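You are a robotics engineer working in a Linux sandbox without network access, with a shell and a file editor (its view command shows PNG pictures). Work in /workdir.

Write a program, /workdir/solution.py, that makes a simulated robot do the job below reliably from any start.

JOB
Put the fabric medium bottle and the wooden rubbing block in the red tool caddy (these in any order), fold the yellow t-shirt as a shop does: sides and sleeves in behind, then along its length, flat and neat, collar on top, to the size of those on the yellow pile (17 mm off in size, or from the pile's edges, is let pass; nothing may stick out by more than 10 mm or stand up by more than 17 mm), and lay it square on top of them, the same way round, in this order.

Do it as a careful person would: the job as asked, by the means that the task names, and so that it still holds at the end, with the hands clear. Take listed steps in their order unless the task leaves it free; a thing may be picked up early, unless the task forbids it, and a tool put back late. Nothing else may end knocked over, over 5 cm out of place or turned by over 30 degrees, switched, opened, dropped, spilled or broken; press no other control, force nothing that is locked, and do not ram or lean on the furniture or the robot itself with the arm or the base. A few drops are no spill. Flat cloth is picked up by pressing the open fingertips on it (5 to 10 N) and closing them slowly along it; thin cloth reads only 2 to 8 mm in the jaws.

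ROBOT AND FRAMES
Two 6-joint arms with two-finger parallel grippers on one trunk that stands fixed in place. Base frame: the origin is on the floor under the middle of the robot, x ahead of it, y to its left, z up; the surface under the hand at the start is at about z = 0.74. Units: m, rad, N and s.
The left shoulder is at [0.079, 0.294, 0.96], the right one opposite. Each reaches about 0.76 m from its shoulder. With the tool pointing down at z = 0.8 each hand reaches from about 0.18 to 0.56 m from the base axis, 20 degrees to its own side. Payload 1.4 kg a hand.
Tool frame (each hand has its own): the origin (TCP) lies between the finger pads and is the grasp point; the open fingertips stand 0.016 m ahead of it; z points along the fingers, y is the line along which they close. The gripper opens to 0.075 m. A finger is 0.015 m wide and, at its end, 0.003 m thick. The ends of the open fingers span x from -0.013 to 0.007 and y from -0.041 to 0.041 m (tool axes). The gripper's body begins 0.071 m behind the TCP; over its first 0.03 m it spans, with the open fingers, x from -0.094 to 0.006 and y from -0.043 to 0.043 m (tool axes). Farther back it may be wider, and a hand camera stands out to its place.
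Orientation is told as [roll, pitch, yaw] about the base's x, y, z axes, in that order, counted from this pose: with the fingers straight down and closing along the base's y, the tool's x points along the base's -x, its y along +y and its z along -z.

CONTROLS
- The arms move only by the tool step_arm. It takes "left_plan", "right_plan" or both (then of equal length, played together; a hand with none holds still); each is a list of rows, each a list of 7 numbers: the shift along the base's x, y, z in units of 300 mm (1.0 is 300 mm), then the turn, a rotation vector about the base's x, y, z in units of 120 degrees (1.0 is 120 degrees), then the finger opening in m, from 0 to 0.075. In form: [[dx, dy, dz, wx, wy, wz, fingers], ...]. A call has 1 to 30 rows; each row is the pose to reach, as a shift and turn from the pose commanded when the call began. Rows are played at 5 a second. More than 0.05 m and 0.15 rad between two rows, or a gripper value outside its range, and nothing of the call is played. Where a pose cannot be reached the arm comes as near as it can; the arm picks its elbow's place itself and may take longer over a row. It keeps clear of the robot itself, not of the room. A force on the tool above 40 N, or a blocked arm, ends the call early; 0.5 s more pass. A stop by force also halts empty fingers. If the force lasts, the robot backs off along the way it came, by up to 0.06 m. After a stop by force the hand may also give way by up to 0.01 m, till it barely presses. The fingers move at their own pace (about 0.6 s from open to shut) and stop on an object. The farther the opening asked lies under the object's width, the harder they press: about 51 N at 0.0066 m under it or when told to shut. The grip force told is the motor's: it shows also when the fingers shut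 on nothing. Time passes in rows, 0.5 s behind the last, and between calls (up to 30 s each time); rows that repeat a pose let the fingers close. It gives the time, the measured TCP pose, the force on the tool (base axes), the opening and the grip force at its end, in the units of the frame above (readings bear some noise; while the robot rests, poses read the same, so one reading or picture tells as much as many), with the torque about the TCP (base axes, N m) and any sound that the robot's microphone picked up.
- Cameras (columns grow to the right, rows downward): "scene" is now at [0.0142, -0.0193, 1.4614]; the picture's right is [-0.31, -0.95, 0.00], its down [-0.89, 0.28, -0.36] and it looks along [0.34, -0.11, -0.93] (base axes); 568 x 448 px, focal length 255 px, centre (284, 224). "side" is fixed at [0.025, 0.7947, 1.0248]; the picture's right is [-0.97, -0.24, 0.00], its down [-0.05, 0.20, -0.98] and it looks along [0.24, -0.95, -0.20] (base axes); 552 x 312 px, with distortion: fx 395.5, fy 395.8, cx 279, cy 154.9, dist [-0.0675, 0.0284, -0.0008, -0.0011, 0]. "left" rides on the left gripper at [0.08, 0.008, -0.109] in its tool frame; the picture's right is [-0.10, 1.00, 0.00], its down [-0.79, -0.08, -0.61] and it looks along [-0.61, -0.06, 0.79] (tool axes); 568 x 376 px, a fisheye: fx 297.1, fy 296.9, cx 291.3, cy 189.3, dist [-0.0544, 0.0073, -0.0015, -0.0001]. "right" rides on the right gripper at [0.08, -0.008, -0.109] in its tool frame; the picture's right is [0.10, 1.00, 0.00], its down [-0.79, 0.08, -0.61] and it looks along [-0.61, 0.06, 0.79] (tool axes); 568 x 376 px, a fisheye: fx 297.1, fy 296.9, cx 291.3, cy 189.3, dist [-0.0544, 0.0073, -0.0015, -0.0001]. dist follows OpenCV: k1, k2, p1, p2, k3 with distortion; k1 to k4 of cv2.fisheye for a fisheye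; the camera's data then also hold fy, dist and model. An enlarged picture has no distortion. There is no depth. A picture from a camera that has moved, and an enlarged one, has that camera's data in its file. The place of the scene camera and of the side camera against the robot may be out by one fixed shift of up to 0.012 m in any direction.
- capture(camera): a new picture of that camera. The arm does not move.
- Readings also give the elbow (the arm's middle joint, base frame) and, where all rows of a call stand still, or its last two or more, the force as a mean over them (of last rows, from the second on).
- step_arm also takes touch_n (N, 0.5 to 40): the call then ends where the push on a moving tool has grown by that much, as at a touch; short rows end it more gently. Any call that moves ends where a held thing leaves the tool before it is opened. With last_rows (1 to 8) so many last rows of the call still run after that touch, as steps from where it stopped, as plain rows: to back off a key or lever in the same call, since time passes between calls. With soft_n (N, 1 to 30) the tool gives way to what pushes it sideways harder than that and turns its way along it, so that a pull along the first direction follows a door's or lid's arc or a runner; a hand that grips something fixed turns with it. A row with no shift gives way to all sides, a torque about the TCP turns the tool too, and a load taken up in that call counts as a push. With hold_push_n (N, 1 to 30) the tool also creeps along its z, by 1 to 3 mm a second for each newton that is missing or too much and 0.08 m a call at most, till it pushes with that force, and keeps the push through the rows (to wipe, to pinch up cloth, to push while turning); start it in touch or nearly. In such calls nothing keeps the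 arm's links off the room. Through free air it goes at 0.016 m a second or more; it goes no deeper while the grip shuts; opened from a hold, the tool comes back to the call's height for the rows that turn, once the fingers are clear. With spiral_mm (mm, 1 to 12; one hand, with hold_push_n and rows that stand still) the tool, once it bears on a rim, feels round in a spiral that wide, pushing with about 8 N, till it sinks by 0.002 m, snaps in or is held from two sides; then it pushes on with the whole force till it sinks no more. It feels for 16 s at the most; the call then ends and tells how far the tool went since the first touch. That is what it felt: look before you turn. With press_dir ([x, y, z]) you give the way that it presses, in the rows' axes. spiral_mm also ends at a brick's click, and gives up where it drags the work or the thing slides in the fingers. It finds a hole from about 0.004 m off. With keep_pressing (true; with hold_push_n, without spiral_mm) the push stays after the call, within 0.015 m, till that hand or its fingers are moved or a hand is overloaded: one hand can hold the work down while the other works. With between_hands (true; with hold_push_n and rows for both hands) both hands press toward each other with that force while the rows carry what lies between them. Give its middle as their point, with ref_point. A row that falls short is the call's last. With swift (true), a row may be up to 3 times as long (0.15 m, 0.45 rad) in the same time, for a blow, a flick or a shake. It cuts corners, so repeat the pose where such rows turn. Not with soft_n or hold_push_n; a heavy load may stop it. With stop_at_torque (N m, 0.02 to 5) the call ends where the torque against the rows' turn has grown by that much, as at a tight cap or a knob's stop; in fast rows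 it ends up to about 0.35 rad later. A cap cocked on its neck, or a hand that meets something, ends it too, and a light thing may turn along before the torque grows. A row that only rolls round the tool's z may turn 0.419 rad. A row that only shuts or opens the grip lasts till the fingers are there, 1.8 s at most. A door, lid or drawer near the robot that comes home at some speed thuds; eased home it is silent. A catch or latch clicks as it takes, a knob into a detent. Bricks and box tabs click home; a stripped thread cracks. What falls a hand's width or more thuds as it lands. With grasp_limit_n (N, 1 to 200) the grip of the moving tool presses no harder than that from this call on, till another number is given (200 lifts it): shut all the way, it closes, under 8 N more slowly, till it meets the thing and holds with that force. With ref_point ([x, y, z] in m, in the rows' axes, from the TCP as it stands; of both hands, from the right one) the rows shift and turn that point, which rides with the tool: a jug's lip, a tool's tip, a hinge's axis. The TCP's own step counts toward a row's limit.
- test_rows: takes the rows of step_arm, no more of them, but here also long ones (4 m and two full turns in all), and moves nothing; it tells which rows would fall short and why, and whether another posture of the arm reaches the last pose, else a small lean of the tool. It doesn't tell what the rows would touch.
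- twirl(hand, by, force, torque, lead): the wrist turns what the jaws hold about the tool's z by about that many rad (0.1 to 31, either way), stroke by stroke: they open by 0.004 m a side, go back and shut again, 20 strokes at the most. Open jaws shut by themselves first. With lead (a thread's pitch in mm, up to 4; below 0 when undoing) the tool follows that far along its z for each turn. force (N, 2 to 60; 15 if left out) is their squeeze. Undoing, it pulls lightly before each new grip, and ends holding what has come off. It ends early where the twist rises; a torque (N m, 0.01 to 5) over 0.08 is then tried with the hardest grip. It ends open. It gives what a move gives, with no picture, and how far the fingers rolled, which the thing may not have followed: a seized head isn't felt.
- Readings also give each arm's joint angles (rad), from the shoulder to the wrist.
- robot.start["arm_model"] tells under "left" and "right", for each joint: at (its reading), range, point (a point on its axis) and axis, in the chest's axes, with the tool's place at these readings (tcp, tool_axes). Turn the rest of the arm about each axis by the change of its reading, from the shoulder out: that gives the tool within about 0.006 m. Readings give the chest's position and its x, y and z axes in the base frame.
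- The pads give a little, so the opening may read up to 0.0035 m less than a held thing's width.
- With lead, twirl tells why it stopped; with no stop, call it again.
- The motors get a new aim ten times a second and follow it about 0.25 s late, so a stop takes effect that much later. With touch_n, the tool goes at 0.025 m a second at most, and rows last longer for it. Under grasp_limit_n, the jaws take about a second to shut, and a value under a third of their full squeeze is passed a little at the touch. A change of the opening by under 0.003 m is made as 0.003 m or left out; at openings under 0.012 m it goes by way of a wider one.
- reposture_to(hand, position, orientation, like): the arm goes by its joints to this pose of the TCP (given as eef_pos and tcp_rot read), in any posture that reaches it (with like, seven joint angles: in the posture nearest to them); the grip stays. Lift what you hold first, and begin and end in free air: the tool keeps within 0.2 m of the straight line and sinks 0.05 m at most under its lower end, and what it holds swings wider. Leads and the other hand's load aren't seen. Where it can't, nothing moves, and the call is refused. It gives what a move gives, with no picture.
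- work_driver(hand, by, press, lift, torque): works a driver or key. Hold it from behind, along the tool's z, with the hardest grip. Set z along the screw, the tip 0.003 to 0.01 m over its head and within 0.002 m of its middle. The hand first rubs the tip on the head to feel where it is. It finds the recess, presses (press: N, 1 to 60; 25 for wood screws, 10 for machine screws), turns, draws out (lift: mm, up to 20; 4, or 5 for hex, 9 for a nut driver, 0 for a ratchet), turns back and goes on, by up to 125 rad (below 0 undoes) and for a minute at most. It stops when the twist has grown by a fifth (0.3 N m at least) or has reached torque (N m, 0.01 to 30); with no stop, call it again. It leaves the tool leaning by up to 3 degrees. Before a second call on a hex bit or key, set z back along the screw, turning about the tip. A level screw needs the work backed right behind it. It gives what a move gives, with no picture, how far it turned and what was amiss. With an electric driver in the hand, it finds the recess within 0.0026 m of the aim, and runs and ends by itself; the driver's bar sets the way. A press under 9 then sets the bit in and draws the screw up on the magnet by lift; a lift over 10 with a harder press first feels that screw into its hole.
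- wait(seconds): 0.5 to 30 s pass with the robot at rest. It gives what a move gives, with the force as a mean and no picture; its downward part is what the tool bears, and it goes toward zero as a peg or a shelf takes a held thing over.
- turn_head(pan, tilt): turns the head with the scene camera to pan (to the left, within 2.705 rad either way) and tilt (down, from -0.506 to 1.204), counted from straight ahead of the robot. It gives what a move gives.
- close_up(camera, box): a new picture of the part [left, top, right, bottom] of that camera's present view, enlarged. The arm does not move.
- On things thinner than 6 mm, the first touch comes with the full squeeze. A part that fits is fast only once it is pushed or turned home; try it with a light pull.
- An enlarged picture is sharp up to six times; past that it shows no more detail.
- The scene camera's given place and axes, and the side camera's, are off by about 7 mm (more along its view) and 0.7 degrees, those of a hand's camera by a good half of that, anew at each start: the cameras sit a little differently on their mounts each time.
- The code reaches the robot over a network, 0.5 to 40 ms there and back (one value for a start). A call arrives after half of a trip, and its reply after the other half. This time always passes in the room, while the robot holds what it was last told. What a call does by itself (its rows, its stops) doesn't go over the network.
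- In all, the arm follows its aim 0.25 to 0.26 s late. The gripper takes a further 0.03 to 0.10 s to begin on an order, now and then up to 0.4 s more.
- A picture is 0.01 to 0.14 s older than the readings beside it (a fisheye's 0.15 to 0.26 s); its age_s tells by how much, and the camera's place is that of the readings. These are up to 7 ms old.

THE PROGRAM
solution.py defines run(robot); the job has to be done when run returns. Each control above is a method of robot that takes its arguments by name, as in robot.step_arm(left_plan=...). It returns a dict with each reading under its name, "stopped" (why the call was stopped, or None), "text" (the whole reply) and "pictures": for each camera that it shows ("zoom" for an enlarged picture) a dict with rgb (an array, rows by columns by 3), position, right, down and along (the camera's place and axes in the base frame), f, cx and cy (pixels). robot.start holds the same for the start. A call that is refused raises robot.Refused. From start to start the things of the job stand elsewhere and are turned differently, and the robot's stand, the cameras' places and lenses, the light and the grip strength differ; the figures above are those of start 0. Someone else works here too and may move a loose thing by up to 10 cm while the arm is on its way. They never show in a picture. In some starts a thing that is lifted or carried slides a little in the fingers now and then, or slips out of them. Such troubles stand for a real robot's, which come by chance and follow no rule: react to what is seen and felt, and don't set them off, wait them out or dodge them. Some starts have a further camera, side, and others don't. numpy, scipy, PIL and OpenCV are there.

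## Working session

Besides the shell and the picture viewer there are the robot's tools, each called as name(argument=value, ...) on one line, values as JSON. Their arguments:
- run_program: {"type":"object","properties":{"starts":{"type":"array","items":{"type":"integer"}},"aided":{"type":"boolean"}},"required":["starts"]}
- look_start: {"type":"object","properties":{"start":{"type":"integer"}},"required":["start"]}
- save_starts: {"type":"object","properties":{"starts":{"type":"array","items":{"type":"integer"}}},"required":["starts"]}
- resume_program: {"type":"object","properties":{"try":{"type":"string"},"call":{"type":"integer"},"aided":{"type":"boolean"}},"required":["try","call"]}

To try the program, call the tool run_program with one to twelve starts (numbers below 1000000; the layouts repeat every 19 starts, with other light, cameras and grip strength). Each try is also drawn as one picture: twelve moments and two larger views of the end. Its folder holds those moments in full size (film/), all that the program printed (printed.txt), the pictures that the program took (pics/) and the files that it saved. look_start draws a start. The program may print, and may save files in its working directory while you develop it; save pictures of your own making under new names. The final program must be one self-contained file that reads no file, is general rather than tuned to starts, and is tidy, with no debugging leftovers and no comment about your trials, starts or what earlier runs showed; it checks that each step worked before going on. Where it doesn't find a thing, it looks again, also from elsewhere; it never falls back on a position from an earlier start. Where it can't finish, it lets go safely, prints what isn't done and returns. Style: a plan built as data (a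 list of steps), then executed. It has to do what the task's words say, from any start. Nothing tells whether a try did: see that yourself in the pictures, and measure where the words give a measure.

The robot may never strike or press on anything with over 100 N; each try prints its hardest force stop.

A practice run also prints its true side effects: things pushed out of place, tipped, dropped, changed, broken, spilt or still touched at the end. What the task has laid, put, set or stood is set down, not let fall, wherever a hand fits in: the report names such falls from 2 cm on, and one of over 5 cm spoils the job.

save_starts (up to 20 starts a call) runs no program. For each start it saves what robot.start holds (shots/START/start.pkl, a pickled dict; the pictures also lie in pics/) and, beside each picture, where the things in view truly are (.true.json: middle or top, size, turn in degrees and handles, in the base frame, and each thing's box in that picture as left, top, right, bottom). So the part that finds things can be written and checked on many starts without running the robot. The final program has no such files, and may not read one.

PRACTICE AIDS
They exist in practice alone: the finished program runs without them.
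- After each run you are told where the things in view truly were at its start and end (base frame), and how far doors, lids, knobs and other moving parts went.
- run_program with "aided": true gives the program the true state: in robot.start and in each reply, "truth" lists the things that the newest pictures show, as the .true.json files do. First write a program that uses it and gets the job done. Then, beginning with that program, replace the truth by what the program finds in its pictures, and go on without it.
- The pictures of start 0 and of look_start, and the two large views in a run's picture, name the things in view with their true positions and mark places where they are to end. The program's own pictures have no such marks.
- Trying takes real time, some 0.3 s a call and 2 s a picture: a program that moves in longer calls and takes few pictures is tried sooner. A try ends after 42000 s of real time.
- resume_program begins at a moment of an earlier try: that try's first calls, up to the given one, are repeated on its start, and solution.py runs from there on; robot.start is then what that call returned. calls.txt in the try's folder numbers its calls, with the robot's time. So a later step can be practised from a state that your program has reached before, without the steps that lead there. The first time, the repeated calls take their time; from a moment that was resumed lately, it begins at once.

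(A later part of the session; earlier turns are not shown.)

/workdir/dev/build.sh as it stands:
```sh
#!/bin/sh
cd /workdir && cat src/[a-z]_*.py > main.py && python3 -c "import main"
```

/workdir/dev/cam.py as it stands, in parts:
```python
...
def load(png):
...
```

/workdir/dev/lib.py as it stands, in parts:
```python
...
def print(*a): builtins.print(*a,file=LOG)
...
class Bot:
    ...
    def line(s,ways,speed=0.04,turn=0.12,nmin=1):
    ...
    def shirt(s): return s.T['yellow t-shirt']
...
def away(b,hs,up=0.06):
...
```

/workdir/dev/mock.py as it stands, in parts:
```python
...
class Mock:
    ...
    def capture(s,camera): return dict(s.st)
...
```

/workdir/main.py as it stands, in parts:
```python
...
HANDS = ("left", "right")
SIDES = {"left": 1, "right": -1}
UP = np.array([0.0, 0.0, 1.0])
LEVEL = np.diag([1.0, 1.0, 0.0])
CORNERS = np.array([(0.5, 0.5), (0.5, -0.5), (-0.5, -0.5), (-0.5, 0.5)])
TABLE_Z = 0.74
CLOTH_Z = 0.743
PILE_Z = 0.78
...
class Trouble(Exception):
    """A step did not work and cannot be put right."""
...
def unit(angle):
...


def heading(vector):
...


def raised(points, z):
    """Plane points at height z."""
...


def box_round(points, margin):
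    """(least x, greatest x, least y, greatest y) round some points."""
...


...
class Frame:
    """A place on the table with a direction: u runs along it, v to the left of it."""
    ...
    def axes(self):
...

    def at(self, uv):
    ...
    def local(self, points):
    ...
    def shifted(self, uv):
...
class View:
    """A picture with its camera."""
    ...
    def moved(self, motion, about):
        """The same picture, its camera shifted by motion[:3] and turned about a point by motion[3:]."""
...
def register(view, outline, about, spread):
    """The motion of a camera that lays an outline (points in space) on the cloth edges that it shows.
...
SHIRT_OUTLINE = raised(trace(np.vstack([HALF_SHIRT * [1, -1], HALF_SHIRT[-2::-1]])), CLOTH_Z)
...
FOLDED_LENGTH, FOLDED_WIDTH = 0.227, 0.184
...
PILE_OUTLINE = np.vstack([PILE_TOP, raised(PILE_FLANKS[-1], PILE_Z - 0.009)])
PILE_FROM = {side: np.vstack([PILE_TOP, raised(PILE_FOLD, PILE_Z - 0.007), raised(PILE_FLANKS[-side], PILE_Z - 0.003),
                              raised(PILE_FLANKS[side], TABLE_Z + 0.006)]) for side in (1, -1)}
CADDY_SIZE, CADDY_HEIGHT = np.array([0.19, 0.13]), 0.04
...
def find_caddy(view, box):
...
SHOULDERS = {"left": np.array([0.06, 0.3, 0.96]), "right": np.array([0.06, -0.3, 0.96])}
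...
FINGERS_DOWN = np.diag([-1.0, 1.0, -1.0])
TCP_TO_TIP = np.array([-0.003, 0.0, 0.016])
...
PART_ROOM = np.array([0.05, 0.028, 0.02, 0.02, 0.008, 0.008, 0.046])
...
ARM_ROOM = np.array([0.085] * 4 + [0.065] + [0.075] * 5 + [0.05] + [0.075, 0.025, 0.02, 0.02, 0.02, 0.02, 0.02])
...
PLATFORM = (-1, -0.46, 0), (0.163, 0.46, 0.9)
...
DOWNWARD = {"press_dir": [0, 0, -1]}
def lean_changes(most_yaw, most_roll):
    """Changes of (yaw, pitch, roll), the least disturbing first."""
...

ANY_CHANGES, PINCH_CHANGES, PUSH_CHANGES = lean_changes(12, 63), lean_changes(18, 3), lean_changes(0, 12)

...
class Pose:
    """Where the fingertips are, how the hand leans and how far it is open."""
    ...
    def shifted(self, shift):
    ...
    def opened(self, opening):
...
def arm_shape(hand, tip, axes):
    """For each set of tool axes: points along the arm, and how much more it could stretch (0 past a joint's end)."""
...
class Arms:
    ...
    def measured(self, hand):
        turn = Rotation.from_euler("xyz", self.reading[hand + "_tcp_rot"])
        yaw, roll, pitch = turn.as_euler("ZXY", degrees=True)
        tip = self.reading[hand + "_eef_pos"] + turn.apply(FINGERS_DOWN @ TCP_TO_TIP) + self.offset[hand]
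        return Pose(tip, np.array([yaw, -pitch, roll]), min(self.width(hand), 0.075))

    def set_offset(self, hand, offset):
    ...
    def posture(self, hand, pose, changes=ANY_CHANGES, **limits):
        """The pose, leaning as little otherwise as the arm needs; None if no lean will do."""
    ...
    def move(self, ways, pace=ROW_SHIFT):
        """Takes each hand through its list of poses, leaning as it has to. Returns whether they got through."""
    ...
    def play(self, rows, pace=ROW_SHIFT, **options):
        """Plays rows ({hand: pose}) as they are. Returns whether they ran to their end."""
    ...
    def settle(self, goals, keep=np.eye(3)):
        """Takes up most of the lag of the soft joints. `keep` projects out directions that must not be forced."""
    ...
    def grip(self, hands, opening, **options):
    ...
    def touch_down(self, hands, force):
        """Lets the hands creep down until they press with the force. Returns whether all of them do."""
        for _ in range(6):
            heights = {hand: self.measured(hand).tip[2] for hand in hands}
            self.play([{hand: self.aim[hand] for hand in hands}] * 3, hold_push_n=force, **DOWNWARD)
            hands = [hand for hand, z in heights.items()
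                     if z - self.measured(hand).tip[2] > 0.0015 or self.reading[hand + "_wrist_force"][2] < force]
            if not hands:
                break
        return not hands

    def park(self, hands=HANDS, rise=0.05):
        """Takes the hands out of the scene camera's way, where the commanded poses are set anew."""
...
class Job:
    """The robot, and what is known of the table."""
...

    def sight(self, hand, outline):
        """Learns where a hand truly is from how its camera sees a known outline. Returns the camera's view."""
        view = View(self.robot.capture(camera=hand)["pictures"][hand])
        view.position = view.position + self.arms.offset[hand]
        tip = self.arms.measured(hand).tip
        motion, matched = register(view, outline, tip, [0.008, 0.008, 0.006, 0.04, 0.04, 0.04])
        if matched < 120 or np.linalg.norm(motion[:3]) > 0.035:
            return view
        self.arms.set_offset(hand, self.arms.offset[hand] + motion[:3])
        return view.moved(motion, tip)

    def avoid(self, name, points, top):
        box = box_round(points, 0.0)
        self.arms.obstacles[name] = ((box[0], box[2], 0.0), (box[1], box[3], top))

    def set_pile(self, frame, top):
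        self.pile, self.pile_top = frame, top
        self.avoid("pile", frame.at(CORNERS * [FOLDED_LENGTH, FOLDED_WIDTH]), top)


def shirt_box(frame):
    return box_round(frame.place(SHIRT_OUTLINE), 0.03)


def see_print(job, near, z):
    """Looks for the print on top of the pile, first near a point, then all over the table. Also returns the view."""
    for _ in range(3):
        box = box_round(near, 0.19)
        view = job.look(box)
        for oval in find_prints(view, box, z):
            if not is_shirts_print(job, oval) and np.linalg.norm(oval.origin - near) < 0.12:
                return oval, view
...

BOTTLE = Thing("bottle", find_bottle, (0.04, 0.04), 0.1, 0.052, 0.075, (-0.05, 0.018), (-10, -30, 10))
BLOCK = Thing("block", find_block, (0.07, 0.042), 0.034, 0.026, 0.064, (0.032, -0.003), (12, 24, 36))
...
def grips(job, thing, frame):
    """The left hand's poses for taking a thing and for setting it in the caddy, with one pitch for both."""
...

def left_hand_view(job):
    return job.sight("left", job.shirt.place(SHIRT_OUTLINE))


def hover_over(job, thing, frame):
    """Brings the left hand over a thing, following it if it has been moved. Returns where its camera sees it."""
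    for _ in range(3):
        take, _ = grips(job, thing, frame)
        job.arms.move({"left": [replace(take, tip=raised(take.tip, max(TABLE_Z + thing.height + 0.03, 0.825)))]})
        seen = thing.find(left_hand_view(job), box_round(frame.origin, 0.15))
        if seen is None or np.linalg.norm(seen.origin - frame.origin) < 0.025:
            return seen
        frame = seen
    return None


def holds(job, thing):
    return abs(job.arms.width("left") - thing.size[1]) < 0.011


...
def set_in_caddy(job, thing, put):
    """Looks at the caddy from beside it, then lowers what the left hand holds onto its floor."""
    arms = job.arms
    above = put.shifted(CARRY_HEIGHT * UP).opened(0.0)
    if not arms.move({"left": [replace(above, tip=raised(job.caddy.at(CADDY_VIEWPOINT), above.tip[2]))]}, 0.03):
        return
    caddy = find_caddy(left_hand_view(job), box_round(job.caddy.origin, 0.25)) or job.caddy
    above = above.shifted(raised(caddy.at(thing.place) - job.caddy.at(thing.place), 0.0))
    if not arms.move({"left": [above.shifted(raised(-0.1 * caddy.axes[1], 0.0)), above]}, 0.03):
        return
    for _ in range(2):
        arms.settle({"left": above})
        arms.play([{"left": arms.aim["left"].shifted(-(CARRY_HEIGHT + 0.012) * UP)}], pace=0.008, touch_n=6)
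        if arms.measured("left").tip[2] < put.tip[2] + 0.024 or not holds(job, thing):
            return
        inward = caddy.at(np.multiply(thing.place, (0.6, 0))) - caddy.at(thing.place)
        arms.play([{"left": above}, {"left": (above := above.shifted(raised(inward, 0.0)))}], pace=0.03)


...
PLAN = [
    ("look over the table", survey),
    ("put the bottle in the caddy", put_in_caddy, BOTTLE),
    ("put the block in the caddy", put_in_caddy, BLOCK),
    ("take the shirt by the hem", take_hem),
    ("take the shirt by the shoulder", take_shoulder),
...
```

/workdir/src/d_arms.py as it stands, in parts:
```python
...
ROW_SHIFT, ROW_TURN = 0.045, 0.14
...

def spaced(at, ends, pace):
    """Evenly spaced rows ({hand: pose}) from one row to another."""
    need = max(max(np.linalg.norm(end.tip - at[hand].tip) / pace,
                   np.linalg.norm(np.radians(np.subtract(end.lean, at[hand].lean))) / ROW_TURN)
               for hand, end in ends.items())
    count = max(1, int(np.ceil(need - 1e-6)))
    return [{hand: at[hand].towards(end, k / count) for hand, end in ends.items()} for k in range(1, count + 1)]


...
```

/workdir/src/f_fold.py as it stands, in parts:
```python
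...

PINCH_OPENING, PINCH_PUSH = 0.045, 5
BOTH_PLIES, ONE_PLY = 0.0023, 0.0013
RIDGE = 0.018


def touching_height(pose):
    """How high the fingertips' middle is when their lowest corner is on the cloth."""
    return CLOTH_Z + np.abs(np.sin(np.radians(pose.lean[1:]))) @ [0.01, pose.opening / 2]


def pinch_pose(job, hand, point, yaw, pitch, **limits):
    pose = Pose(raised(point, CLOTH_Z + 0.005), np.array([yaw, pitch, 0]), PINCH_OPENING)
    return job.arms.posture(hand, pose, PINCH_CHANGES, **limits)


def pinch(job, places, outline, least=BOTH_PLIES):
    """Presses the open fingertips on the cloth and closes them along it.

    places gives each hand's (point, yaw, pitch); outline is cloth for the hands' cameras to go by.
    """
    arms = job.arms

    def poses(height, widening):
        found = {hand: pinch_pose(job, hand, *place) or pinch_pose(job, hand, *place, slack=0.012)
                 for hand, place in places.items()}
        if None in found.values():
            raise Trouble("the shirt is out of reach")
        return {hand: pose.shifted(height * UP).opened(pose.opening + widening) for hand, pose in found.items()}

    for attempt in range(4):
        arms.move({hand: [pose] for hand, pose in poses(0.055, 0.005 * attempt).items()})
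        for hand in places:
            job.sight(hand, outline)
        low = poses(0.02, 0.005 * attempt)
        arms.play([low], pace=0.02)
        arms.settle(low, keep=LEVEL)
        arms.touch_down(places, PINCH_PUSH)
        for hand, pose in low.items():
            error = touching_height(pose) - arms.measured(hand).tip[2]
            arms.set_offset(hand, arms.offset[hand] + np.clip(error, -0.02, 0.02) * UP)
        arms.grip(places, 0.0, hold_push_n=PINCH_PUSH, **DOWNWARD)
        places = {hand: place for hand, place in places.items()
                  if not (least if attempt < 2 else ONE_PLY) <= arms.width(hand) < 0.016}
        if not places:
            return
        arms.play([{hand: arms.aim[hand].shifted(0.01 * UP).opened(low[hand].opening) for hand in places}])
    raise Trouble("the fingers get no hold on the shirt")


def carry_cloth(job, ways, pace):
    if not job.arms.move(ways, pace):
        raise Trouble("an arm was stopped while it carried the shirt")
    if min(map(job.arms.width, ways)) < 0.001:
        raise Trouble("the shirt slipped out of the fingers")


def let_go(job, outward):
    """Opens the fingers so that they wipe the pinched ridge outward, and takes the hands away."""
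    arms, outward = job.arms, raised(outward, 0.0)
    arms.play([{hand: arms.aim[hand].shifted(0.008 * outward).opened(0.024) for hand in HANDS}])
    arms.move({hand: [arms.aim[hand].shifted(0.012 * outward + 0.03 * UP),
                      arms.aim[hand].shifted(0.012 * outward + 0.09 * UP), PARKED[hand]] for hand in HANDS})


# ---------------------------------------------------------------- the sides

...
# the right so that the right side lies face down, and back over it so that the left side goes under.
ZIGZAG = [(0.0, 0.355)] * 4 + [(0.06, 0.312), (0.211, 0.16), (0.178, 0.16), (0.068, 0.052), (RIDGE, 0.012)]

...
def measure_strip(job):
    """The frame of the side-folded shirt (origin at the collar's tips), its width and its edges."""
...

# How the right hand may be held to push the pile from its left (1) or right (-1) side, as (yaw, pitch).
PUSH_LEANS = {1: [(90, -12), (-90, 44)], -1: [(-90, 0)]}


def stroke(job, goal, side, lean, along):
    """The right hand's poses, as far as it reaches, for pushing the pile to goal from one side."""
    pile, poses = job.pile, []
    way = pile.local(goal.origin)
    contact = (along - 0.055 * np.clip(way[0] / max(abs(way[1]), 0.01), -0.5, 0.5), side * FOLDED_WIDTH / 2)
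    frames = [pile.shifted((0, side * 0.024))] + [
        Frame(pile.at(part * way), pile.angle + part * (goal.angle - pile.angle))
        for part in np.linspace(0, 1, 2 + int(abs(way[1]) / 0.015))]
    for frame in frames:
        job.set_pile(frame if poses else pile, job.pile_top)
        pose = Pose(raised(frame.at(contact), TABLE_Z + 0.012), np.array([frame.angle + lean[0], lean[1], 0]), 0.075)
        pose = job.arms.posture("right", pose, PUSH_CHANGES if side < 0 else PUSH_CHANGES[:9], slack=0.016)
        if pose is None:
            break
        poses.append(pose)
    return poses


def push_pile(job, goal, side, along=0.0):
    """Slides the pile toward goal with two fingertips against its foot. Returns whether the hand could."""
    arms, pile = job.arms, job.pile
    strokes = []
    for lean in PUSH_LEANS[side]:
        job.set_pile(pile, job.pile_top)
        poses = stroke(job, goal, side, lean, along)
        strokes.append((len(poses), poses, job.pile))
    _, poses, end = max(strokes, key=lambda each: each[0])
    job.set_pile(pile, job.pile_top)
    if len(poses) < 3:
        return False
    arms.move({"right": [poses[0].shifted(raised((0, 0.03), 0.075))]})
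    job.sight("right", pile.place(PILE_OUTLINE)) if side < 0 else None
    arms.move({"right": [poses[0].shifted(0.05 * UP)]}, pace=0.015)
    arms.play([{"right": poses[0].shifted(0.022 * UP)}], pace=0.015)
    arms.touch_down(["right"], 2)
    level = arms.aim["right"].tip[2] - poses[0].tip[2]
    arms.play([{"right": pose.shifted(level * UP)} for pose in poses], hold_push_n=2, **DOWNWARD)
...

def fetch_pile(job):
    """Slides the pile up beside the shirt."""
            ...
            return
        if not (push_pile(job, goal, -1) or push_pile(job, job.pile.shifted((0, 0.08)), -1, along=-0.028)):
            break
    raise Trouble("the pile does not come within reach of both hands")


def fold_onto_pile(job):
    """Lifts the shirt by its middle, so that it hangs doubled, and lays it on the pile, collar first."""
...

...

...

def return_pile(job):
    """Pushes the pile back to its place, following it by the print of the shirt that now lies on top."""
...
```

View /workdir/dev/t.png

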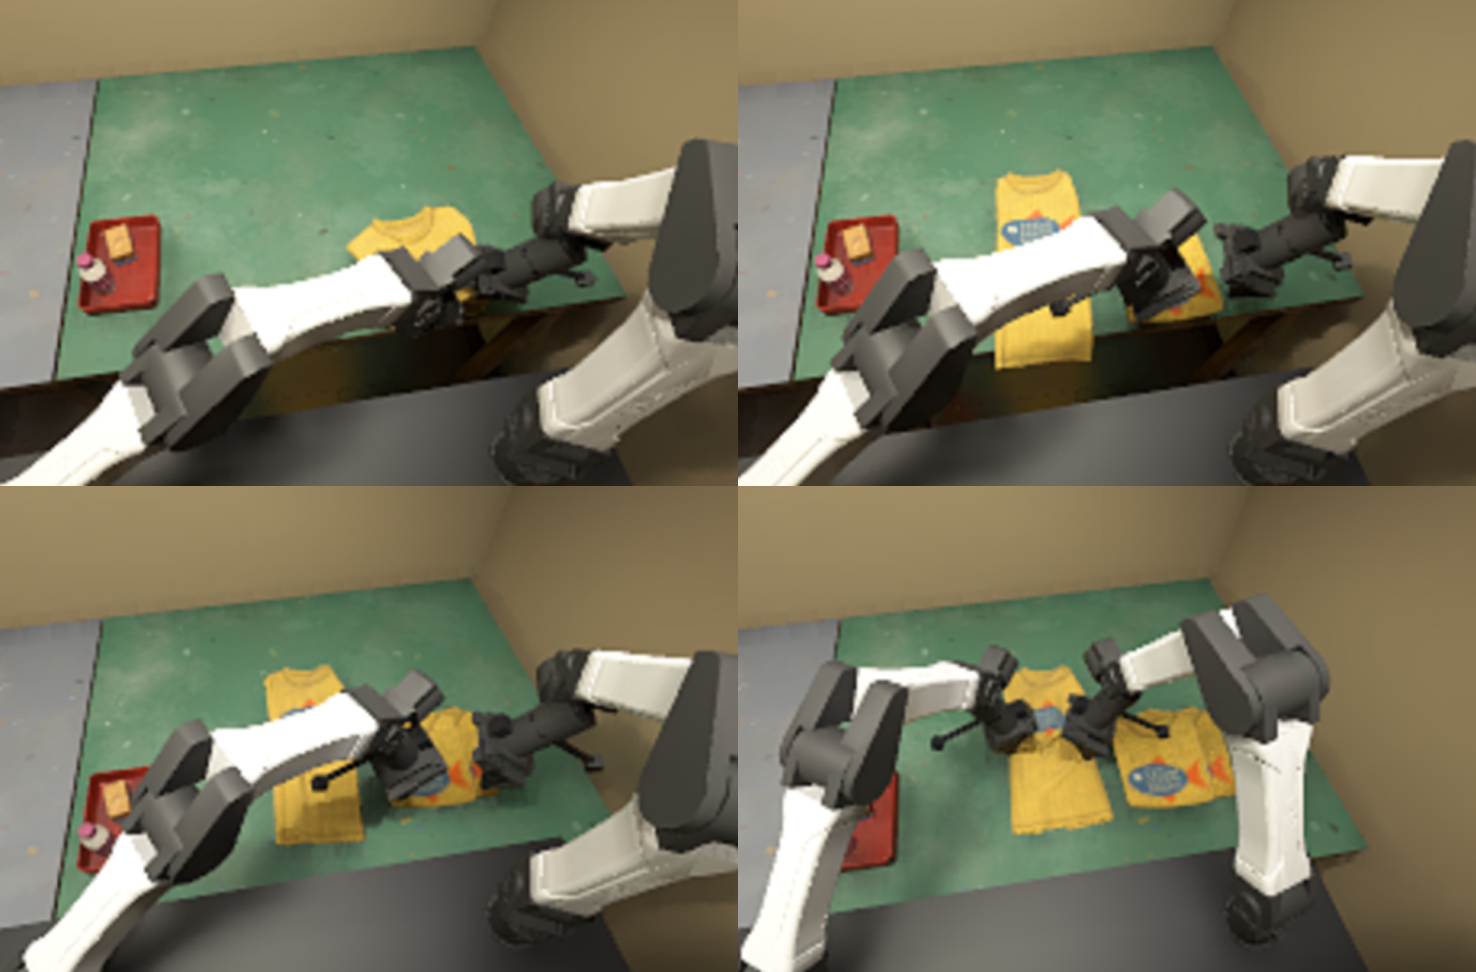

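```bash
cd /workdir; python3 - <<'E'
def sub(path,a,b,new):
    s=open(path).read(); i=s.index(a); j=s.index(b,i) if b else len(s)
    open(path,'w').write(s[:i]+new+s[j:])
def rep(path,old,new):
    s=open(path).read(); assert old in s,old; open(path,'w').write(s.replace(old,new))
J='src/e_job.py'; F='src/f_fold.py'
sub(J,"    def sight(self","    def avoid(",'''    def sight(self, hand, outline):
        """Learns where a hand truly is from how its camera sees a known outline. Returns its view if it does."""
        view = View(self.robot.capture(camera=hand)["pictures"][hand])
        view.position = view.position + self.arms.offset[hand]
        tip = self.arms.measured(hand).tip
        motion, matched = register(view, outline, tip, [0.008, 0.008, 0.006, 0.04, 0.04, 0.04])
        if matched < 160 or np.linalg.norm(motion[:3]) > 0.04:
            return None
        self.arms.set_offset(hand, self.arms.offset[hand] + motion[:3])
        return view.moved(motion, tip)

    def home_in(self, goals, outlines, rounds=3):
        """Brings the hands to their goals by sight, and returns how far each then trails its command.

        They come in from above and from the left each time, which takes up the play in the joints alike.
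        """
        arms = self.arms
        lags = {hand: np.zeros(3) for hand in goals}
        run_ups = {hand: raised(0.028 * unit(heading(goal.tip - SHOULDERS[hand]) + 90), 0.02)
                   for hand, goal in goals.items()}
        for _ in range(rounds):
            arms.move({hand: [goal.shifted(run_ups[hand] - lags[hand]), goal.shifted(-lags[hand])]
                       for hand, goal in goals.items()})
            for hand in goals:
                self.sight(hand, outlines[hand])
            lags = {hand: arms.measured(hand).tip - arms.aim[hand].tip for hand in goals}
            if all(np.linalg.norm(LEVEL @ (goal.tip - arms.measured(hand).tip)) < 0.004 for hand, goal in goals.items()):
                break
        return lags

''')
rep(J,"(-0.05, 0.018), (-10, -30, 10))","(-0.05, 0.008), (-10, -30, 10))")
sub(J,"def left_hand_view(job)","def holds(",'''def left_hand_view(job):
    return job.sight("left", job.shirt.place(SHIRT_OUTLINE))


def hover_over(job, thing, frame):
    """Brings the left hand over a thing, following it if it has been moved. Returns where it is."""
    for _ in range(3):
        take, _ = grips(job, thing, frame)
        job.arms.move({"left": [replace(take, tip=raised(take.tip, max(TABLE_Z + thing.height + 0.03, 0.825)))]})
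        view = left_hand_view(job)
        seen = thing.find(view, box_round(frame.origin, 0.15)) if view else frame
        if seen is None or np.linalg.norm(seen.origin - frame.origin) < 0.025:
            return seen
        frame = seen
    return None


''')
rep(J,"""    caddy = find_caddy(left_hand_view(job), box_round(job.caddy.origin, 0.25)) or job.caddy
""","""    view = left_hand_view(job)
    caddy = view and find_caddy(view, box_round(job.caddy.origin, 0.25)) or job.caddy
""")
sub(F,"PINCH_OPENING, PINCH_PUSH","def carry_cloth(",'''PINCH_OPENING, PINCH_PUSH = 0.045, 5
BOTH_PLIES, ONE_PLY = 0.0023, 0.0013
RIDGE, HOVER = 0.018, 0.062


def touching_height(pose):
    """How high the fingertips' middle is when their lowest corner is on the cloth."""
    return CLOTH_Z + np.abs(np.sin(np.radians(pose.lean[1:]))) @ [0.01, pose.opening / 2]


def pinch_pose(job, hand, point, yaw, pitch, **limits):
    pose = Pose(raised(point, CLOTH_Z + 0.005), np.array([yaw, pitch, 0]), PINCH_OPENING)
    return job.arms.posture(hand, pose, PINCH_CHANGES, **limits)


def pinch(job, places, outline, least=BOTH_PLIES):
    """Presses the open fingertips on the cloth and closes them along it.

    places gives each hand's (point, yaw, pitch); outline is cloth for the hands' cameras to go by.
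    """
    arms = job.arms

    def poses(height, widening):
        found = {hand: pinch_pose(job, hand, *place) or pinch_pose(job, hand, *place, slack=0.012)
                 for hand, place in places.items()}
        if None in found.values():
            raise Trouble("the shirt is out of reach")
        return {hand: pose.shifted(height * UP).opened(pose.opening + widening) for hand, pose in found.items()}

    for attempt in range(4):
        lags = job.home_in(poses(HOVER, 0.005 * attempt), dict.fromkeys(places, outline), 1 if attempt else 3)
        low = poses(0.012, 0.005 * attempt)
        arms.play([{hand: pose.shifted(-lags[hand]) for hand, pose in low.items()}], pace=0.02)
        if arms.touch_down(places, PINCH_PUSH):
            for hand, pose in low.items():
                error = touching_height(pose) - arms.measured(hand).tip[2]
                arms.set_offset(hand, arms.offset[hand] + np.clip(error, -0.02, 0.02) * UP)
        arms.grip(places, 0.0, hold_push_n=PINCH_PUSH, **DOWNWARD)
        places = {hand: place for hand, place in places.items()
                  if not (least if attempt < 2 else ONE_PLY) <= arms.width(hand) < 0.016}
        if not places:
            return
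        arms.play([{hand: arms.aim[hand].shifted(0.01 * UP).opened(low[hand].opening) for hand in places}])
    raise Trouble("the fingers get no hold on the shirt")


''')
sub(F,"def let_go(","# ---------------------------------------------------------------- the sides",'''def let_go(job, outward):
    """Opens the fingers so that they wipe the pinched ridge outward, and takes the hands away."""
    arms, outward = job.arms, raised(outward, 0.0)
    arms.play([{hand: arms.aim[hand].shifted(0.008 * outward).opened(0.024) for hand in HANDS}])
    arms.play([{hand: arms.aim[hand].shifted(0.012 * outward + 0.03 * UP) for hand in HANDS}], pace=0.02)
    arms.park(rise=0.06)


''')
rep(F,"[(0.0, 0.355)] * 4 + [(0.06, 0.312), (0.211, 0.16), (0.178, 0.16), (0.068, 0.052), (RIDGE, 0.012)]","[(0.0, 0.355)] * 4 + [(0.066, 0.312), (0.217, 0.166), (0.184, 0.166), (0.068, 0.052), (RIDGE, 0.012)]")
sub(F,"# How the right hand may be held","def fetch_pile(",'''# How the right hand may be held to push the pile from its left (1) or right (-1) side, as (yaw, pitch).
PUSH_LEANS = {1: [(90, -12), (-90, 44)], -1: [(-90, 0)]}
PUSH_GAP, PUSH_DOWN = 0.02, 4


def stroke(job, goal, side, lean, changes):
    """The right hand's poses, as far as it reaches, for pushing the pile to goal, and where the pile then is.

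    Where the hand has to turn or roll, its fingers close up, so that both tips stay near the pile's foot.
    """
    pile, poses, reached = job.pile, [], job.pile
    way = pile.local(goal.origin)
    contact = (-0.055 * np.clip(way[0] / max(abs(way[1]), 0.01), -0.5, 0.5), side * FOLDED_WIDTH / 2)
    frames = [pile.shifted((0, side * PUSH_GAP))] + [
        Frame(pile.at(part * way), pile.angle + part * (goal.angle - pile.angle))
        for part in np.linspace(0, 1, 2 + int(abs(way[1]) / 0.015))]
    for frame in frames:
        job.set_pile(frame if poses else pile, job.pile_top)
        square = Pose(raised(frame.at(contact), TABLE_Z + 0.01), np.array([frame.angle + lean[0], lean[1], 0]), 0.075)
        pose = job.arms.posture("right", square, changes, slack=0.016)
        if pose is None:
            break
        askew = np.sin(np.radians(abs(pose.lean - square.lean)[::2].max()))
        poses.append(pose.opened(min(0.075, 0.011 / max(askew, 0.01))))
        reached = job.pile
    job.set_pile(pile, job.pile_top)
    return poses, reached


def push_pile(job, goal, side):
    """Slides the pile toward goal with the fingertips on the table against its foot. Returns whether the hand could."""
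    arms = job.arms
    changes = [PUSH_CHANGES, CRAMPED_CHANGES] if side < 0 else [PUSH_CHANGES[:9]]
    poses, end = max((stroke(job, goal, side, *way) for way in itertools.product(PUSH_LEANS[side], changes)),
                     key=lambda found: len(found[0]))
    if len(poses) < 3:
        return False
    arms.move({"right": [poses[0].shifted(raised((0, 0.02), 0.085))]})
    if side < 0:
        job.sight("right", job.pile.place(PILE_OUTLINE))
    arms.move({"right": [poses[0].shifted(0.055 * UP)]}, pace=0.015)
    arms.settle({"right": poses[0]}, keep=LEVEL)
    arms.play([{"right": replace(poses[0], tip=arms.aim["right"].tip - 0.045 * UP)}], pace=0.012)
    if arms.touch_down(["right"], PINCH_PUSH) and arms.measured("right").tip[2] < TABLE_Z + 0.03:
        level = arms.aim["right"].tip[2] - poses[0].tip[2]
        arms.play([{"right": pose.shifted(level * UP)} for pose in poses[1:]], hold_push_n=PUSH_DOWN, **DOWNWARD)
        job.set_pile(end, job.pile_top)
        arms.play([{"right": arms.aim["right"].shifted(raised(0.02 * side * end.axes[1], 0.012))}])
    arms.park(["right"], rise=0.09)
    return True


''')
rep(F,"""        if not (push_pile(job, goal, -1) or push_pile(job, job.pile.shifted((0, 0.08)), -1, along=-0.028)):
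""","""        if not push_pile(job, goal, -1):
""")
sub(F,"def fold_onto_pile(","def return_pile(",'''# The last fold: how far it lies from the collar, and how far each pinch is from the middle line.
FOLD_FROM_COLLAR, PINCH_ASIDE = 0.24, 0.045
# The way of the held fold as (place along the pile, height over it).
LAYING = [(0.125, 0.24)] * 4 + [(0.125, 0.205), (-0.07, 0.052), (-0.108, 0.028)]
FOLD_PITCH = 36


def fold_onto_pile(job):
    """Lifts the shirt by its middle, so that it hangs doubled, and lays it on the pile, collar first."""
    arms, pile = job.arms, job.pile
    strip, width, outline = measure_strip(job)

    def over_pile(hand, u, v, height, opening=0.0):
        lean = np.array([pile.angle - 80 * SIDES[hand], FOLD_PITCH, 0])
        return Pose(raised(pile.at((u, v)), PILE_Z + height), lean, opening)

    at_strip = dict(arms.offset)
    lags = job.home_in({hand: over_pile(hand, -0.1, side * (PINCH_ASIDE + 0.01), HOVER, 0.06) for hand, side in SIDES.items()},
                       {hand: pile.place(PILE_FROM[side]) for hand, side in SIDES.items()}, rounds=1)
    at_pile = dict(arms.offset)
    for hand in HANDS:
        arms.set_offset(hand, at_strip[hand])

    pinch(job, {hand: (strip.at((-FOLD_FROM_COLLAR, side * PINCH_ASIDE)), strip.angle - 80 * side, FOLD_PITCH)
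                for hand, side in SIDES.items()}, outline)
    held = {hand: arms.measured(hand) for hand in HANDS}
    print("held", {hand: strip.local(held[hand].tip) for hand in HANDS}, arms.offset, at_pile, lags)
    carry_cloth(job, {hand: [replace(arms.aim[hand], tip=held[hand].tip + 0.268 * UP)] for hand in HANDS}, 0.025)
    job.hook("lifted")
    ways = {}
    for hand, side in SIDES.items():
        arms.set_offset(hand, at_pile[hand])
        u, v = strip.local(held[hand].tip) + (FOLD_FROM_COLLAR, side * 0.003)
        ways[hand] = [over_pile(hand, u + along, v, height).shifted(-lags[hand]) for along, height in LAYING]
    carry_cloth(job, ways, 0.022)
    job.hook("laid")
    let_go(job, -pile.axes[0])
    job.shirt = None
    job.set_pile(pile, PILE_Z + 0.025)


''')
rep('src/d_arms.py',"ANY_CHANGES, PINCH_CHANGES, PUSH_CHANGES = lean_changes(12, 63), lean_changes(18, 3), lean_changes(0, 12)",
"ANY_CHANGES, PINCH_CHANGES = lean_changes(12, 63), lean_changes(18, 3)\nPUSH_CHANGES, CRAMPED_CHANGES = lean_changes(0, 9), lean_changes(42, 21)")
E
sh dev/build.sh
cat > dev/dry.py <<'E'
"""kinematic dry run of the cloth steps with vision stubbed"""
import sys,pickle,time; sys.path[:0]=['/workdir/dev','/workdir']
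import numpy as np, main as M
from main import *
np.set_printoptions(precision=3,suppress=True,linewidth=190)
XY=[(.193,-.14),(.243,-.19),(.293,-.29),(.193,-.19),(.343,-.14),(.193,-.19),(.243,-.14),(.293,-.19),(.293,-.24),(.343,-.19),(.243,-.19),(.243,-.24),(.193,-.24),(.343,-.14),(.293,-.29),(.243,-.24),(.293,-.14),(.193,-.24),(.193,-.09)]
P=[(.338,-.506,10),(.424,-.567,-5),(.425,-.682,3),(.321,-.572,14),(.444,-.469,-2),(.379,-.571,-4),(.395,-.537,-5),(.44,-.583,-4),(.416,-.618,8),(.498,-.587,1),(.368,-.542,-5),(.406,-.611,10),(.345,-.611,5),(.501,-.533,5),(.483,-.669,-10),(.394,-.614,-16),(.391,-.537,-1),(.324,-.644,5),(.404,-.485,-1)]
LAY={k:XY[k]+P[k] for k in range(19)}; LAY[98]=(.343,-.24,.51,-.64,8); LAY[99]=(.293,-.29,.49,-.69,-12)
V='-v' in sys.argv; Q='-q' in sys.argv
class Mock:
    class Refused(Exception): pass
    def __init__(s):
        s.start=pickle.load(open('/workdir/shots/0/start.pkl','rb')); s.st=dict(s.start,stopped=None,text=''); s.t=0; s.reset()
    def reset(s): s.stat=dict(slackL=9,slackR=9,gap=9,room=9,turn=0)
    def pose(s,h):
        turn=Rotation.from_euler('xyz',s.st[h+'_tcp_rot']).as_matrix()@FINGERS_DOWN
        return np.array(s.st[h+'_eef_pos'])+turn@TCP_TO_TIP,turn
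    def test_rows(s,**k): return {'text':'every row is in reach'}
    def reposture_to(s,hand,position,orientation,like):
        s.st[hand+'_eef_pos']=np.array(position); s.st[hand+'_tcp_rot']=np.array(orientation); s.cmd.pop(hand,None); return dict(s.st)
    cmd={}
    def step_arm(s,**kw):
        hs=[h for h in HANDS if h+'_plan' in kw]; base={h:(np.array(s.st[h+'_eef_pos'])-s.cmd.pop(h,0)*UP,Rotation.from_euler('xyz',s.st[h+'_tcp_rot'])) for h in hs}
        n=len(kw[hs[0]+'_plan'])
        for i in range(n):
            for h in hs:
                r=kw[h+'_plan'][i]; p=base[h][0]+np.array(r[:3])*.3; R=Rotation.from_rotvec(np.array(r[3:6])*np.radians(120))*base[h][1]
                prev=np.array(kw[h+'_plan'][i-1]) if i else np.zeros(7)
                assert np.linalg.norm(np.array(r[:3])-prev[:3])*.3<.05,(h,i)
                turn=(R*Rotation.from_euler('xyz',s.st[h+'_tcp_rot']).inv()).magnitude(); assert turn<.15,turn
                s.st[h+'_eef_pos']=p; s.st[h+'_tcp_rot']=R.as_euler('xyz'); s.st[h+'_width']=max(r[6],.003); s.st[h+'_wrist_force']=[0,0,8]
                if 'hold_push_n' in kw: s.st[h+'_eef_pos']=p+(.7475-s.pose(h)[0][2])*UP; s.cmd[h]=.006
            sh={h:arm_shape(h,s.pose(h)[0],s.pose(h)[1][None]) for h in HANDS}
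            gap=(np.linalg.norm(sh['left'][0][0][:,None]-sh['right'][0][0],axis=2)-ARM_ROOM-ARM_ROOM[:,None]).min()
            room=min((np.linalg.norm((q:=sh[h][0][0][-len(PART_ROOM):])-np.clip(q,lo,hi),axis=1)-PART_ROOM).min() for h in HANDS for nm,(lo,hi) in [*job.arms.obstacles.items(),('p',PLATFORM)] if nm!='pile')
            for k,v in dict(slackL=sh['left'][1][0],slackR=sh['right'][1][0],gap=gap,room=room).items(): s.stat[k]=min(s.stat[k],round(float(v),3))
            if V and (i%3==2 or i==n-1 or min(sh[h][1][0] for h in hs)<.005):
                job.arms.reading=s.st; print('   ',*[f"{h[0]} {job.arms.measured(h).tip} {job.arms.measured(h).lean.round()} {s.st[h+'_width']:.3f}" for h in hs],round(gap,3),round(room,3),[round(float(sh[h][1][0]),3) for h in hs])
        s.t+=n*.2+.5; return dict(s.st)
M.print=lambda *a:None
exec(open('/workdir/dev/dry_stubs.py').read())
for k in [int(a) for a in sys.argv[1:] if a[0]!='-'] or LAY:
    x0,yc,px,py,pa=LAY[k]; m=Mock(); job=Job(m); job.arms.park(rise=0)
    job.shirt=Frame(np.array([x0,yc]),0.); job.table_edge=x0-.045; job.pile_home=Frame(np.array([px,py]),pa); job.set_pile(job.pile_home,PILE_Z)
    job.arms.obstacles['wall']=((-1,-2,0),(2,yc-.555,2)); job.avoid('caddy',np.array([x0+.155,yc+.385])+CORNERS*CADDY_SIZE,.78)
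    job.avoid('bottle',np.array([x0+.105,yc+.393])+CORNERS*.024,.844)
    job.sight=lambda *a:None; job.hook=lambda *a:None
    print('==',k,LAY[k])
    for name,action,*a in PLAN[3:]:
        m.reset(); t0=m.t; c0=time.process_time()
        if V: print(name)
        try: action(job,*a)
        except Trouble as e: print('  TROUBLE',name,e); break
        st=m.stat
        if not Q or min(st['slackL'],st['slackR'])<.012 or st['gap']<-.005 or st['room']<-.003:
            print(f'  {action.__name__:15s} t={m.t-t0:.0f} cpu={time.process_time()-c0:.1f}',m.stat,*([job.pile.origin,round(job.pile.angle)] if 'pile' in action.__name__ else [job.arms.aim[h].tip for h in HANDS]+[job.arms.aim[h].lean.round() for h in HANDS] if 'take' in action.__name__ else []))
E
cat > dev/dry_stubs.py <<'E'
M.locate_shirt=lambda job,g,o:(g,None); M.measure_strip=lambda job:(job.shirt.shifted((.45,0)),.184,None); M.see_pile=lambda job,near:job.pile
M.see_print=lambda job,near,z:(job.pile,None)
E
python3 dev/dry.py -q 2>&1 | cut -c1-230
```

```text
== 0 (0.193, -0.14, 0.338, -0.506, 10)
  fold_onto_pile  t=28 cpu=1.1 {'slackL': 0.022, 'slackR': 0.0, 'gap': -0.018, 'room': -0.003, 'turn': 0} [ 0.37  -0.326] 8
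== 1 (0.243, -0.19, 0.424, -0.567, -5)
  fold_onto_pile  t=27 cpu=1.5 {'slackL': 0.022, 'slackR': 0.0, 'gap': -0.018, 'room': 0.003, 'turn': 0} [ 0.37  -0.312] 0
== 2 (0.293, -0.29, 0.425, -0.682, 3)
  fold_onto_pile  t=28 cpu=1.3 {'slackL': 0.022, 'slackR': 0.0, 'gap': -0.026, 'room': -0.001, 'turn': 0} [ 0.37  -0.322] 3
== 3 (0.193, -0.19, 0.321, -0.572, 14)
  fold_onto_pile  t=28 cpu=1.1 {'slackL': 0.022, 'slackR': 0.0, 'gap': -0.018, 'room': -0.003, 'turn': 0} [ 0.37  -0.326] 8
== 4 (0.343, -0.14, 0.444, -0.469, -2)
  fold_onto_pile  t=26 cpu=1.2 {'slackL': 0.022, 'slackR': 0.0, 'gap': -0.018, 'room': 0.003, 'turn': 0} [ 0.383 -0.312] 0
== 5 (0.193, -0.19, 0.379, -0.571, -4)
  fold_onto_pile  t=27 cpu=1.1 {'slackL': 0.022, 'slackR': 0.0, 'gap': -0.018, 'room': 0.003, 'turn': 0} [ 0.37  -0.312] 0
== 6 (0.243, -0.14, 0.395, -0.537, -5)
Traceback (most recent call last):
  File "/workdir/dev/dry.py", line 52, in <module>
    try: action(job,*a)
         ~~~~~~^^^^^^^^
  File "/workdir/main.py", line 991, in fold_sides
    carry_cloth(job, ways, pace=0.025)
    ~~~~~~~~~~~^^^^^^^^^^^^^^^^^^^^^^^
  File "/workdir/main.py", line 922, in carry_cloth
    if not job.arms.move(ways, pace):
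           ~~~~~~~~~~~~~^^^^^^^^^^^^
  File "/workdir/main.py", line 516, in move
    return self.play(rows)
           ~~~~~~~~~^^^^^^
  File "/workdir/main.py", line 540, in play
    self.reading = self.robot.step_arm(**self._plans(part), **options)
                   ~~~~~~~~~~~~~~~~~~~^^^^^^^^^^^^^^^^^^^^^^^^^^^^^^^^
  File "/workdir/dev/dry.py", line 30, in step_arm
    turn=(R*Rotation.from_euler('xyz',s.st[h+'_tcp_rot']).inv()).magnitude(); assert turn<.15,turn
                                                                                     ^^^^^^^^
AssertionError: 0.15546812156065573
```

```bash
cd /workdir; python3 - <<'E'
s=open('src/d_arms.py').read()
old=s[s.index("def spaced("):s.index("    count = max(1, int(np.ceil(need")]
new='''def spaced(at, ends, pace):
    """Evenly spaced rows ({hand: pose}) from one row to another."""
    need = 0.0
    for hand, end in ends.items():
        yaw, pitch, roll = np.radians(np.abs(np.subtract(end.lean, at[hand].lean)))
        need = max(need, np.linalg.norm(end.tip - at[hand].tip) / pace, np.hypot(yaw + pitch, roll) / ROW_TURN)
'''
open('src/d_arms.py','w').write(s.replace(old,new))
E
sh dev/build.sh; python3 dev/dry.py -v 1 | sed -n '/^fold the shirt along/,$p' | cut -c1-200
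```

```text
fold the shirt along its length and lay it on the pile
    l [0.366 0.309 1.077] [-1. 56.  0.] 0.060 r [ 0.396 -0.407  1.21 ] [ 1. 73.  0.] 0.060 0.392 0.161 [0.203, 0.129]
    l [0.352 0.198 1.034] [-17.  52.   0.] 0.060 r [ 0.373 -0.393  1.141] [17. 65.  0.] 0.060 0.375 0.128 [0.226, 0.149]
    l [0.338 0.086 0.991] [-33.  48.   0.] 0.060 r [ 0.349 -0.38   1.071] [33. 58.  0.] 0.060 0.288 0.099 [0.226, 0.158]
    l [ 0.324 -0.025  0.948] [-48.  44.   0.] 0.060 r [ 0.326 -0.367  1.001] [48. 51.  0.] 0.060 0.204 0.077 [0.193, 0.175]
    l [ 0.31  -0.136  0.905] [-64.  40.   0.] 0.060 r [ 0.302 -0.354  0.932] [64. 43.  0.] 0.060 0.121 0.071 [0.127, 0.204]
    l [ 0.296 -0.247  0.862] [-80.  38.  -3.] 0.060 r [ 0.279 -0.34   0.862] [80. 36.  0.] 0.060 0.006 0.053 [0.04, 0.243]
    l [ 0.27  -0.257  0.842] [-80.  38.   0.] 0.060 r [ 0.27  -0.367  0.842] [80. 32.  3.] 0.060 0.009 0.034 [0.05, 0.239]
    l [ 0.353 -0.157  0.837] [-82.  41.  -3.] 0.045 r [ 0.337 -0.256  0.837] [78. 32.  2.] 0.045 0.007 0.085 [0.099, 0.24]
    l [ 0.436 -0.058  0.832] [-84.  36.  -6.] 0.045 r [ 0.404 -0.146  0.832] [76. 32.  0.] 0.045 0.006 0.088 [0.072, 0.193]
    l [ 0.445 -0.045  0.81 ] [-85.  46.  -3.] 0.045 r [ 0.437 -0.135  0.81 ] [75. 32. -0.] 0.045 0.006 0.039 [0.113, 0.169]
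    l [ 0.445 -0.045  0.76 ] [-85.  36.   0.] 0.045 r [ 0.437 -0.135  0.76 ] [75. 32. -0.] 0.045 -0.017 0.022 [0.1, 0.18]
    l [ 0.445 -0.045  0.744] [-85.  36.  -0.] 0.045 r [ 0.437 -0.135  0.748] [75. 32. -0.] 0.045 -0.018 0.012 [0.101, 0.181]
    l [ 0.445 -0.045  0.744] [-85.  36.  -0.] 0.045 r [ 0.437 -0.135  0.748] [75. 32. -0.] 0.045 -0.018 0.012 [0.101, 0.181]
    l [ 0.445 -0.045  0.749] [-85.  36.  -0.] 0.003 r [ 0.437 -0.135  0.748] [75. 32. -0.] 0.003 -0.018 0.012 [0.101, 0.181]
    l [ 0.445 -0.045  0.793] [-85.  46.  -3.] 0.003 r [ 0.437 -0.135  0.792] [75. 32. -0.] 0.003 0.005 0.02 [0.116, 0.174]
    l [ 0.445 -0.045  0.867] [-85.  46.  -3.] 0.003 r [ 0.437 -0.135  0.867] [75. 32. -0.] 0.003 0.005 0.089 [0.1, 0.149]
    l [ 0.445 -0.045  0.942] [-85.  46.  -3.] 0.003 r [ 0.437 -0.135  0.942] [75. 32. -0.] 0.003 0.005 0.141 [0.072, 0.113]
    l [ 0.445 -0.045  1.017] [-85.  46.  -3.] 0.003 r [ 0.437 -0.135  1.016] [75. 32. -0.] 0.003 0.005 0.202 [0.033, 0.066]
    l [ 0.459 -0.105  1.014] [-84.  51.  -2.] 0.003 r [ 0.453 -0.196  1.017] [76. 33.  0.] 0.003 0.02 0.224 [0.023, 0.057]
    l [ 0.472 -0.164  1.016] [-82.  57.   8.] 0.003 r [ 0.469 -0.258  1.018] [78. 34. -3.] 0.003 0.033 0.244 [0.025, 0.049]
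    l [ 0.481 -0.204  1.018] [-75.  63.   5.] 0.003 r [ 0.479 -0.299  1.019] [79. 35. -6.] 0.003 0.04 0.229 [0.024, 0.043]
    l [ 0.493 -0.254  1.02 ] [-74.  73.   6.] 0.003 r [ 0.492 -0.35   1.02 ] [ 80.  32. -12.] 0.003 0.054 0.203 [0.023, 0.039]
    l [ 0.495 -0.264  1.02 ] [-74.  76.   6.] 0.003 r [ 0.495 -0.36   1.02 ] [ 80.  28. -12.] 0.003 0.051 0.197 [0.022, 0.034]
    l [ 0.495 -0.264  0.985] [-74.  72.   9.] 0.003 r [ 0.495 -0.36   0.985] [80. 36. -9.] 0.003 0.06 0.173 [0.024, 0.042]
    l [ 0.462 -0.264  0.96 ] [-74.  64.   3.] 0.003 r [ 0.463 -0.36   0.96 ] [80. 36. -3.] 0.003 0.049 0.167 [0.022, 0.058]
    l [ 0.43  -0.264  0.934] [-80.  56.   9.] 0.003 r [ 0.43  -0.36   0.934] [80. 36.  0.] 0.003 0.041 0.163 [0.023, 0.086]
    l [ 0.381 -0.264  0.896] [-80.  48.   3.] 0.003 r [ 0.381 -0.36   0.896] [80. 36.  0.] 0.003 0.023 0.136 [0.023, 0.142]
    l [ 0.332 -0.264  0.858] [-80.  40.   0.] 0.003 r [ 0.333 -0.36   0.858] [80. 36.  0.] 0.003 0.006 0.086 [0.022, 0.196]
    l [ 0.287 -0.264  0.824] [-80.  42.   0.] 0.003 r [ 0.287 -0.36   0.824] [80. 34.  0.] 0.003 0.006 0.028 [0.058, 0.246]
    l [ 0.262 -0.264  0.808] [-80.  42.  -6.] 0.003 r [ 0.262 -0.36   0.808] [80. 32.  3.] 0.003 0.006 0.008 [0.066, 0.263]
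    l [ 0.254 -0.264  0.808] [-80.  42.  -6.] 0.024 r [ 0.254 -0.36   0.808] [80. 32.  3.] 0.024 0.006 0.003 [0.069, 0.0]
    l [ 0.248 -0.264  0.823] [-80.  42.  -6.] 0.024 r [ 0.248 -0.36   0.823] [80. 32.  3.] 0.024 0.006 0.013 [0.069, 0.0]
    l [ 0.242 -0.264  0.838] [-80.  42.  -6.] 0.024 r [ 0.242 -0.36   0.838] [80. 32.  3.] 0.024 0.006 0.027 [0.068, 0.0]
    l [ 0.246 -0.245  0.904] [-77.  44.  -6.] 0.045 r [ 0.247 -0.362  0.909] [77. 32.  4.] 0.045 0.025 0.04 [0.073, 0.218]
    l [ 0.265 -0.15   0.935] [-64.  45.  -5.] 0.045 r [ 0.272 -0.37   0.962] [64. 40.  3.] 0.045 0.096 0.051 [0.143, 0.183]
    l [ 0.28  -0.074  0.96 ] [-54.  47.  -4.] 0.045 r [ 0.291 -0.377  1.004] [54. 45. -1.] 0.045 0.154 0.065 [0.189, 0.166]
    l [0.296 0.002 0.984] [-43.  49.  -4.] 0.045 r [ 0.311 -0.383  1.047] [43. 51.  2.] 0.045 0.215 0.082 [0.218, 0.141]
    l [0.319 0.116 1.021] [-27.  52.  -3.] 0.045 r [ 0.341 -0.393  1.11 ] [27. 59.  1.] 0.045 0.301 0.11 [0.234, 0.13]
    l [0.342 0.23  1.058] [-11.  55.  -2.] 0.045 r [ 0.371 -0.403  1.174] [11. 67.  1.] 0.045 0.394 0.14 [0.222, 0.129]
    l [0.365 0.344 1.095] [ 4. 58. -1.] 0.045 r [ 0.4   -0.413  1.238] [-4. 75.  0.] 0.045 0.377 0.174 [0.193, 0.114]
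    l [0.38 0.42 1.12] [15. 60. -0.] 0.045 r [ 0.42 -0.42  1.28] [-15.  80.   0.] 0.045 0.376 0.198 [0.167, 0.096]
  fold_onto_pile  t=28 cpu=1.1 {'slackL': 0.022, 'slackR': 0.0, 'gap': -0.018, 'room': 0.003, 'turn': 0} [ 0.37  -0.312] 0
slide the pile back to its place
    r [ 0.413 -0.391  1.227] [-2. 69.  0.] 0.075 0.377 0.198 [0.099]
    r [ 0.405 -0.362  1.173] [10. 58.  0.] 0.075 0.387 0.198 [0.1]
    r [ 0.398 -0.334  1.12 ] [23. 47.  0.] 0.075 0.4 0.198 [0.102]
    r [ 0.39  -0.305  1.066] [35. 36.  0.] 0.075 0.406 0.198 [0.108]
    r [ 0.383 -0.276  1.013] [48. 25.  0.] 0.075 0.409 0.198 [0.118]
    r [ 0.376 -0.247  0.96 ] [61. 14. -0.] 0.075 0.405 0.198 [0.13]
    r [ 0.368 -0.218  0.906] [73.  3.  0.] 0.075 0.393 0.155 [0.141]
    r [ 0.361 -0.19   0.853] [86. -8.  0.] 0.075 0.363 0.11 [0.149]
    r [ 0.358 -0.18   0.835] [ 90. -12.   0.] 0.075 0.341 0.098 [0.15]
    r [ 0.358 -0.2    0.805] [ 90. -12.   0.] 0.075 0.358 0.095 [0.17]
    r [ 0.358 -0.2    0.771] [ 90. -12.   0.] 0.075 0.358 0.081 [0.176]
    r [ 0.358 -0.2    0.76 ] [ 90. -12.   0.] 0.075 0.357 0.07 [0.178]
    r [ 0.358 -0.2    0.748] [ 90. -12.   0.] 0.075 0.357 0.058 [0.179]
    r [ 0.358 -0.2    0.748] [ 90. -12.   0.] 0.075 0.357 0.058 [0.179]
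    r [ 0.365 -0.248  0.748] [ 89. -12.   0.] 0.075 0.382 0.058 [0.196]
    r [ 0.376 -0.291  0.748] [ 89. -12.  -0.] 0.075 0.4 0.058 [0.201]
    r [ 0.386 -0.333  0.748] [ 88. -12.  -0.] 0.075 0.415 0.058 [0.2]
    r [ 0.396 -0.375  0.748] [ 87. -12.   0.] 0.075 0.425 0.058 [0.193]
    r [ 0.407 -0.418  0.748] [ 86. -12.   0.] 0.075 0.432 0.058 [0.181]
    r [ 0.417 -0.46   0.748] [ 85. -12.   0.] 0.075 0.438 0.058 [0.164]
    r [ 0.42  -0.474  0.748] [ 85. -12.   0.] 0.075 0.44 0.058 [0.158]
    r [ 0.422 -0.454  0.754] [ 85. -12.   0.] 0.075 0.437 0.064 [0.159]
    r [ 0.422 -0.453  0.862] [81. -8.  0.] 0.045 0.434 0.177 [0.124]
    r [ 0.422 -0.449  0.917] [68.  3.  0.] 0.045 0.437 0.185 [0.087]
    r [ 0.422 -0.444  0.971] [56. 15. -0.] 0.045 0.44 0.18 [0.062]
    r [ 0.421 -0.44   1.026] [43. 26.  0.] 0.045 0.44 0.188 [0.05]
    r [ 0.421 -0.436  1.08 ] [31. 38.  0.] 0.045 0.439 0.193 [0.051]
    r [ 0.421 -0.431  1.135] [18. 49. -0.] 0.045 0.426 0.198 [0.063]
    r [ 0.42  -0.427  1.189] [ 6. 61.  0.] 0.045 0.397 0.198 [0.08]
    r [ 0.42  -0.423  1.244] [-7. 72.  0.] 0.045 0.376 0.198 [0.093]
    r [ 0.42 -0.42  1.28] [-15.  80.  -0.] 0.045 0.376 0.198 [0.096]
  return_pile     t=21 cpu=0.2 {'slackL': 0.167, 'slackR': 0.049, 'gap': 0.341, 'room': 0.058, 'turn': 0} [ 0.424 -0.567] -5
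```

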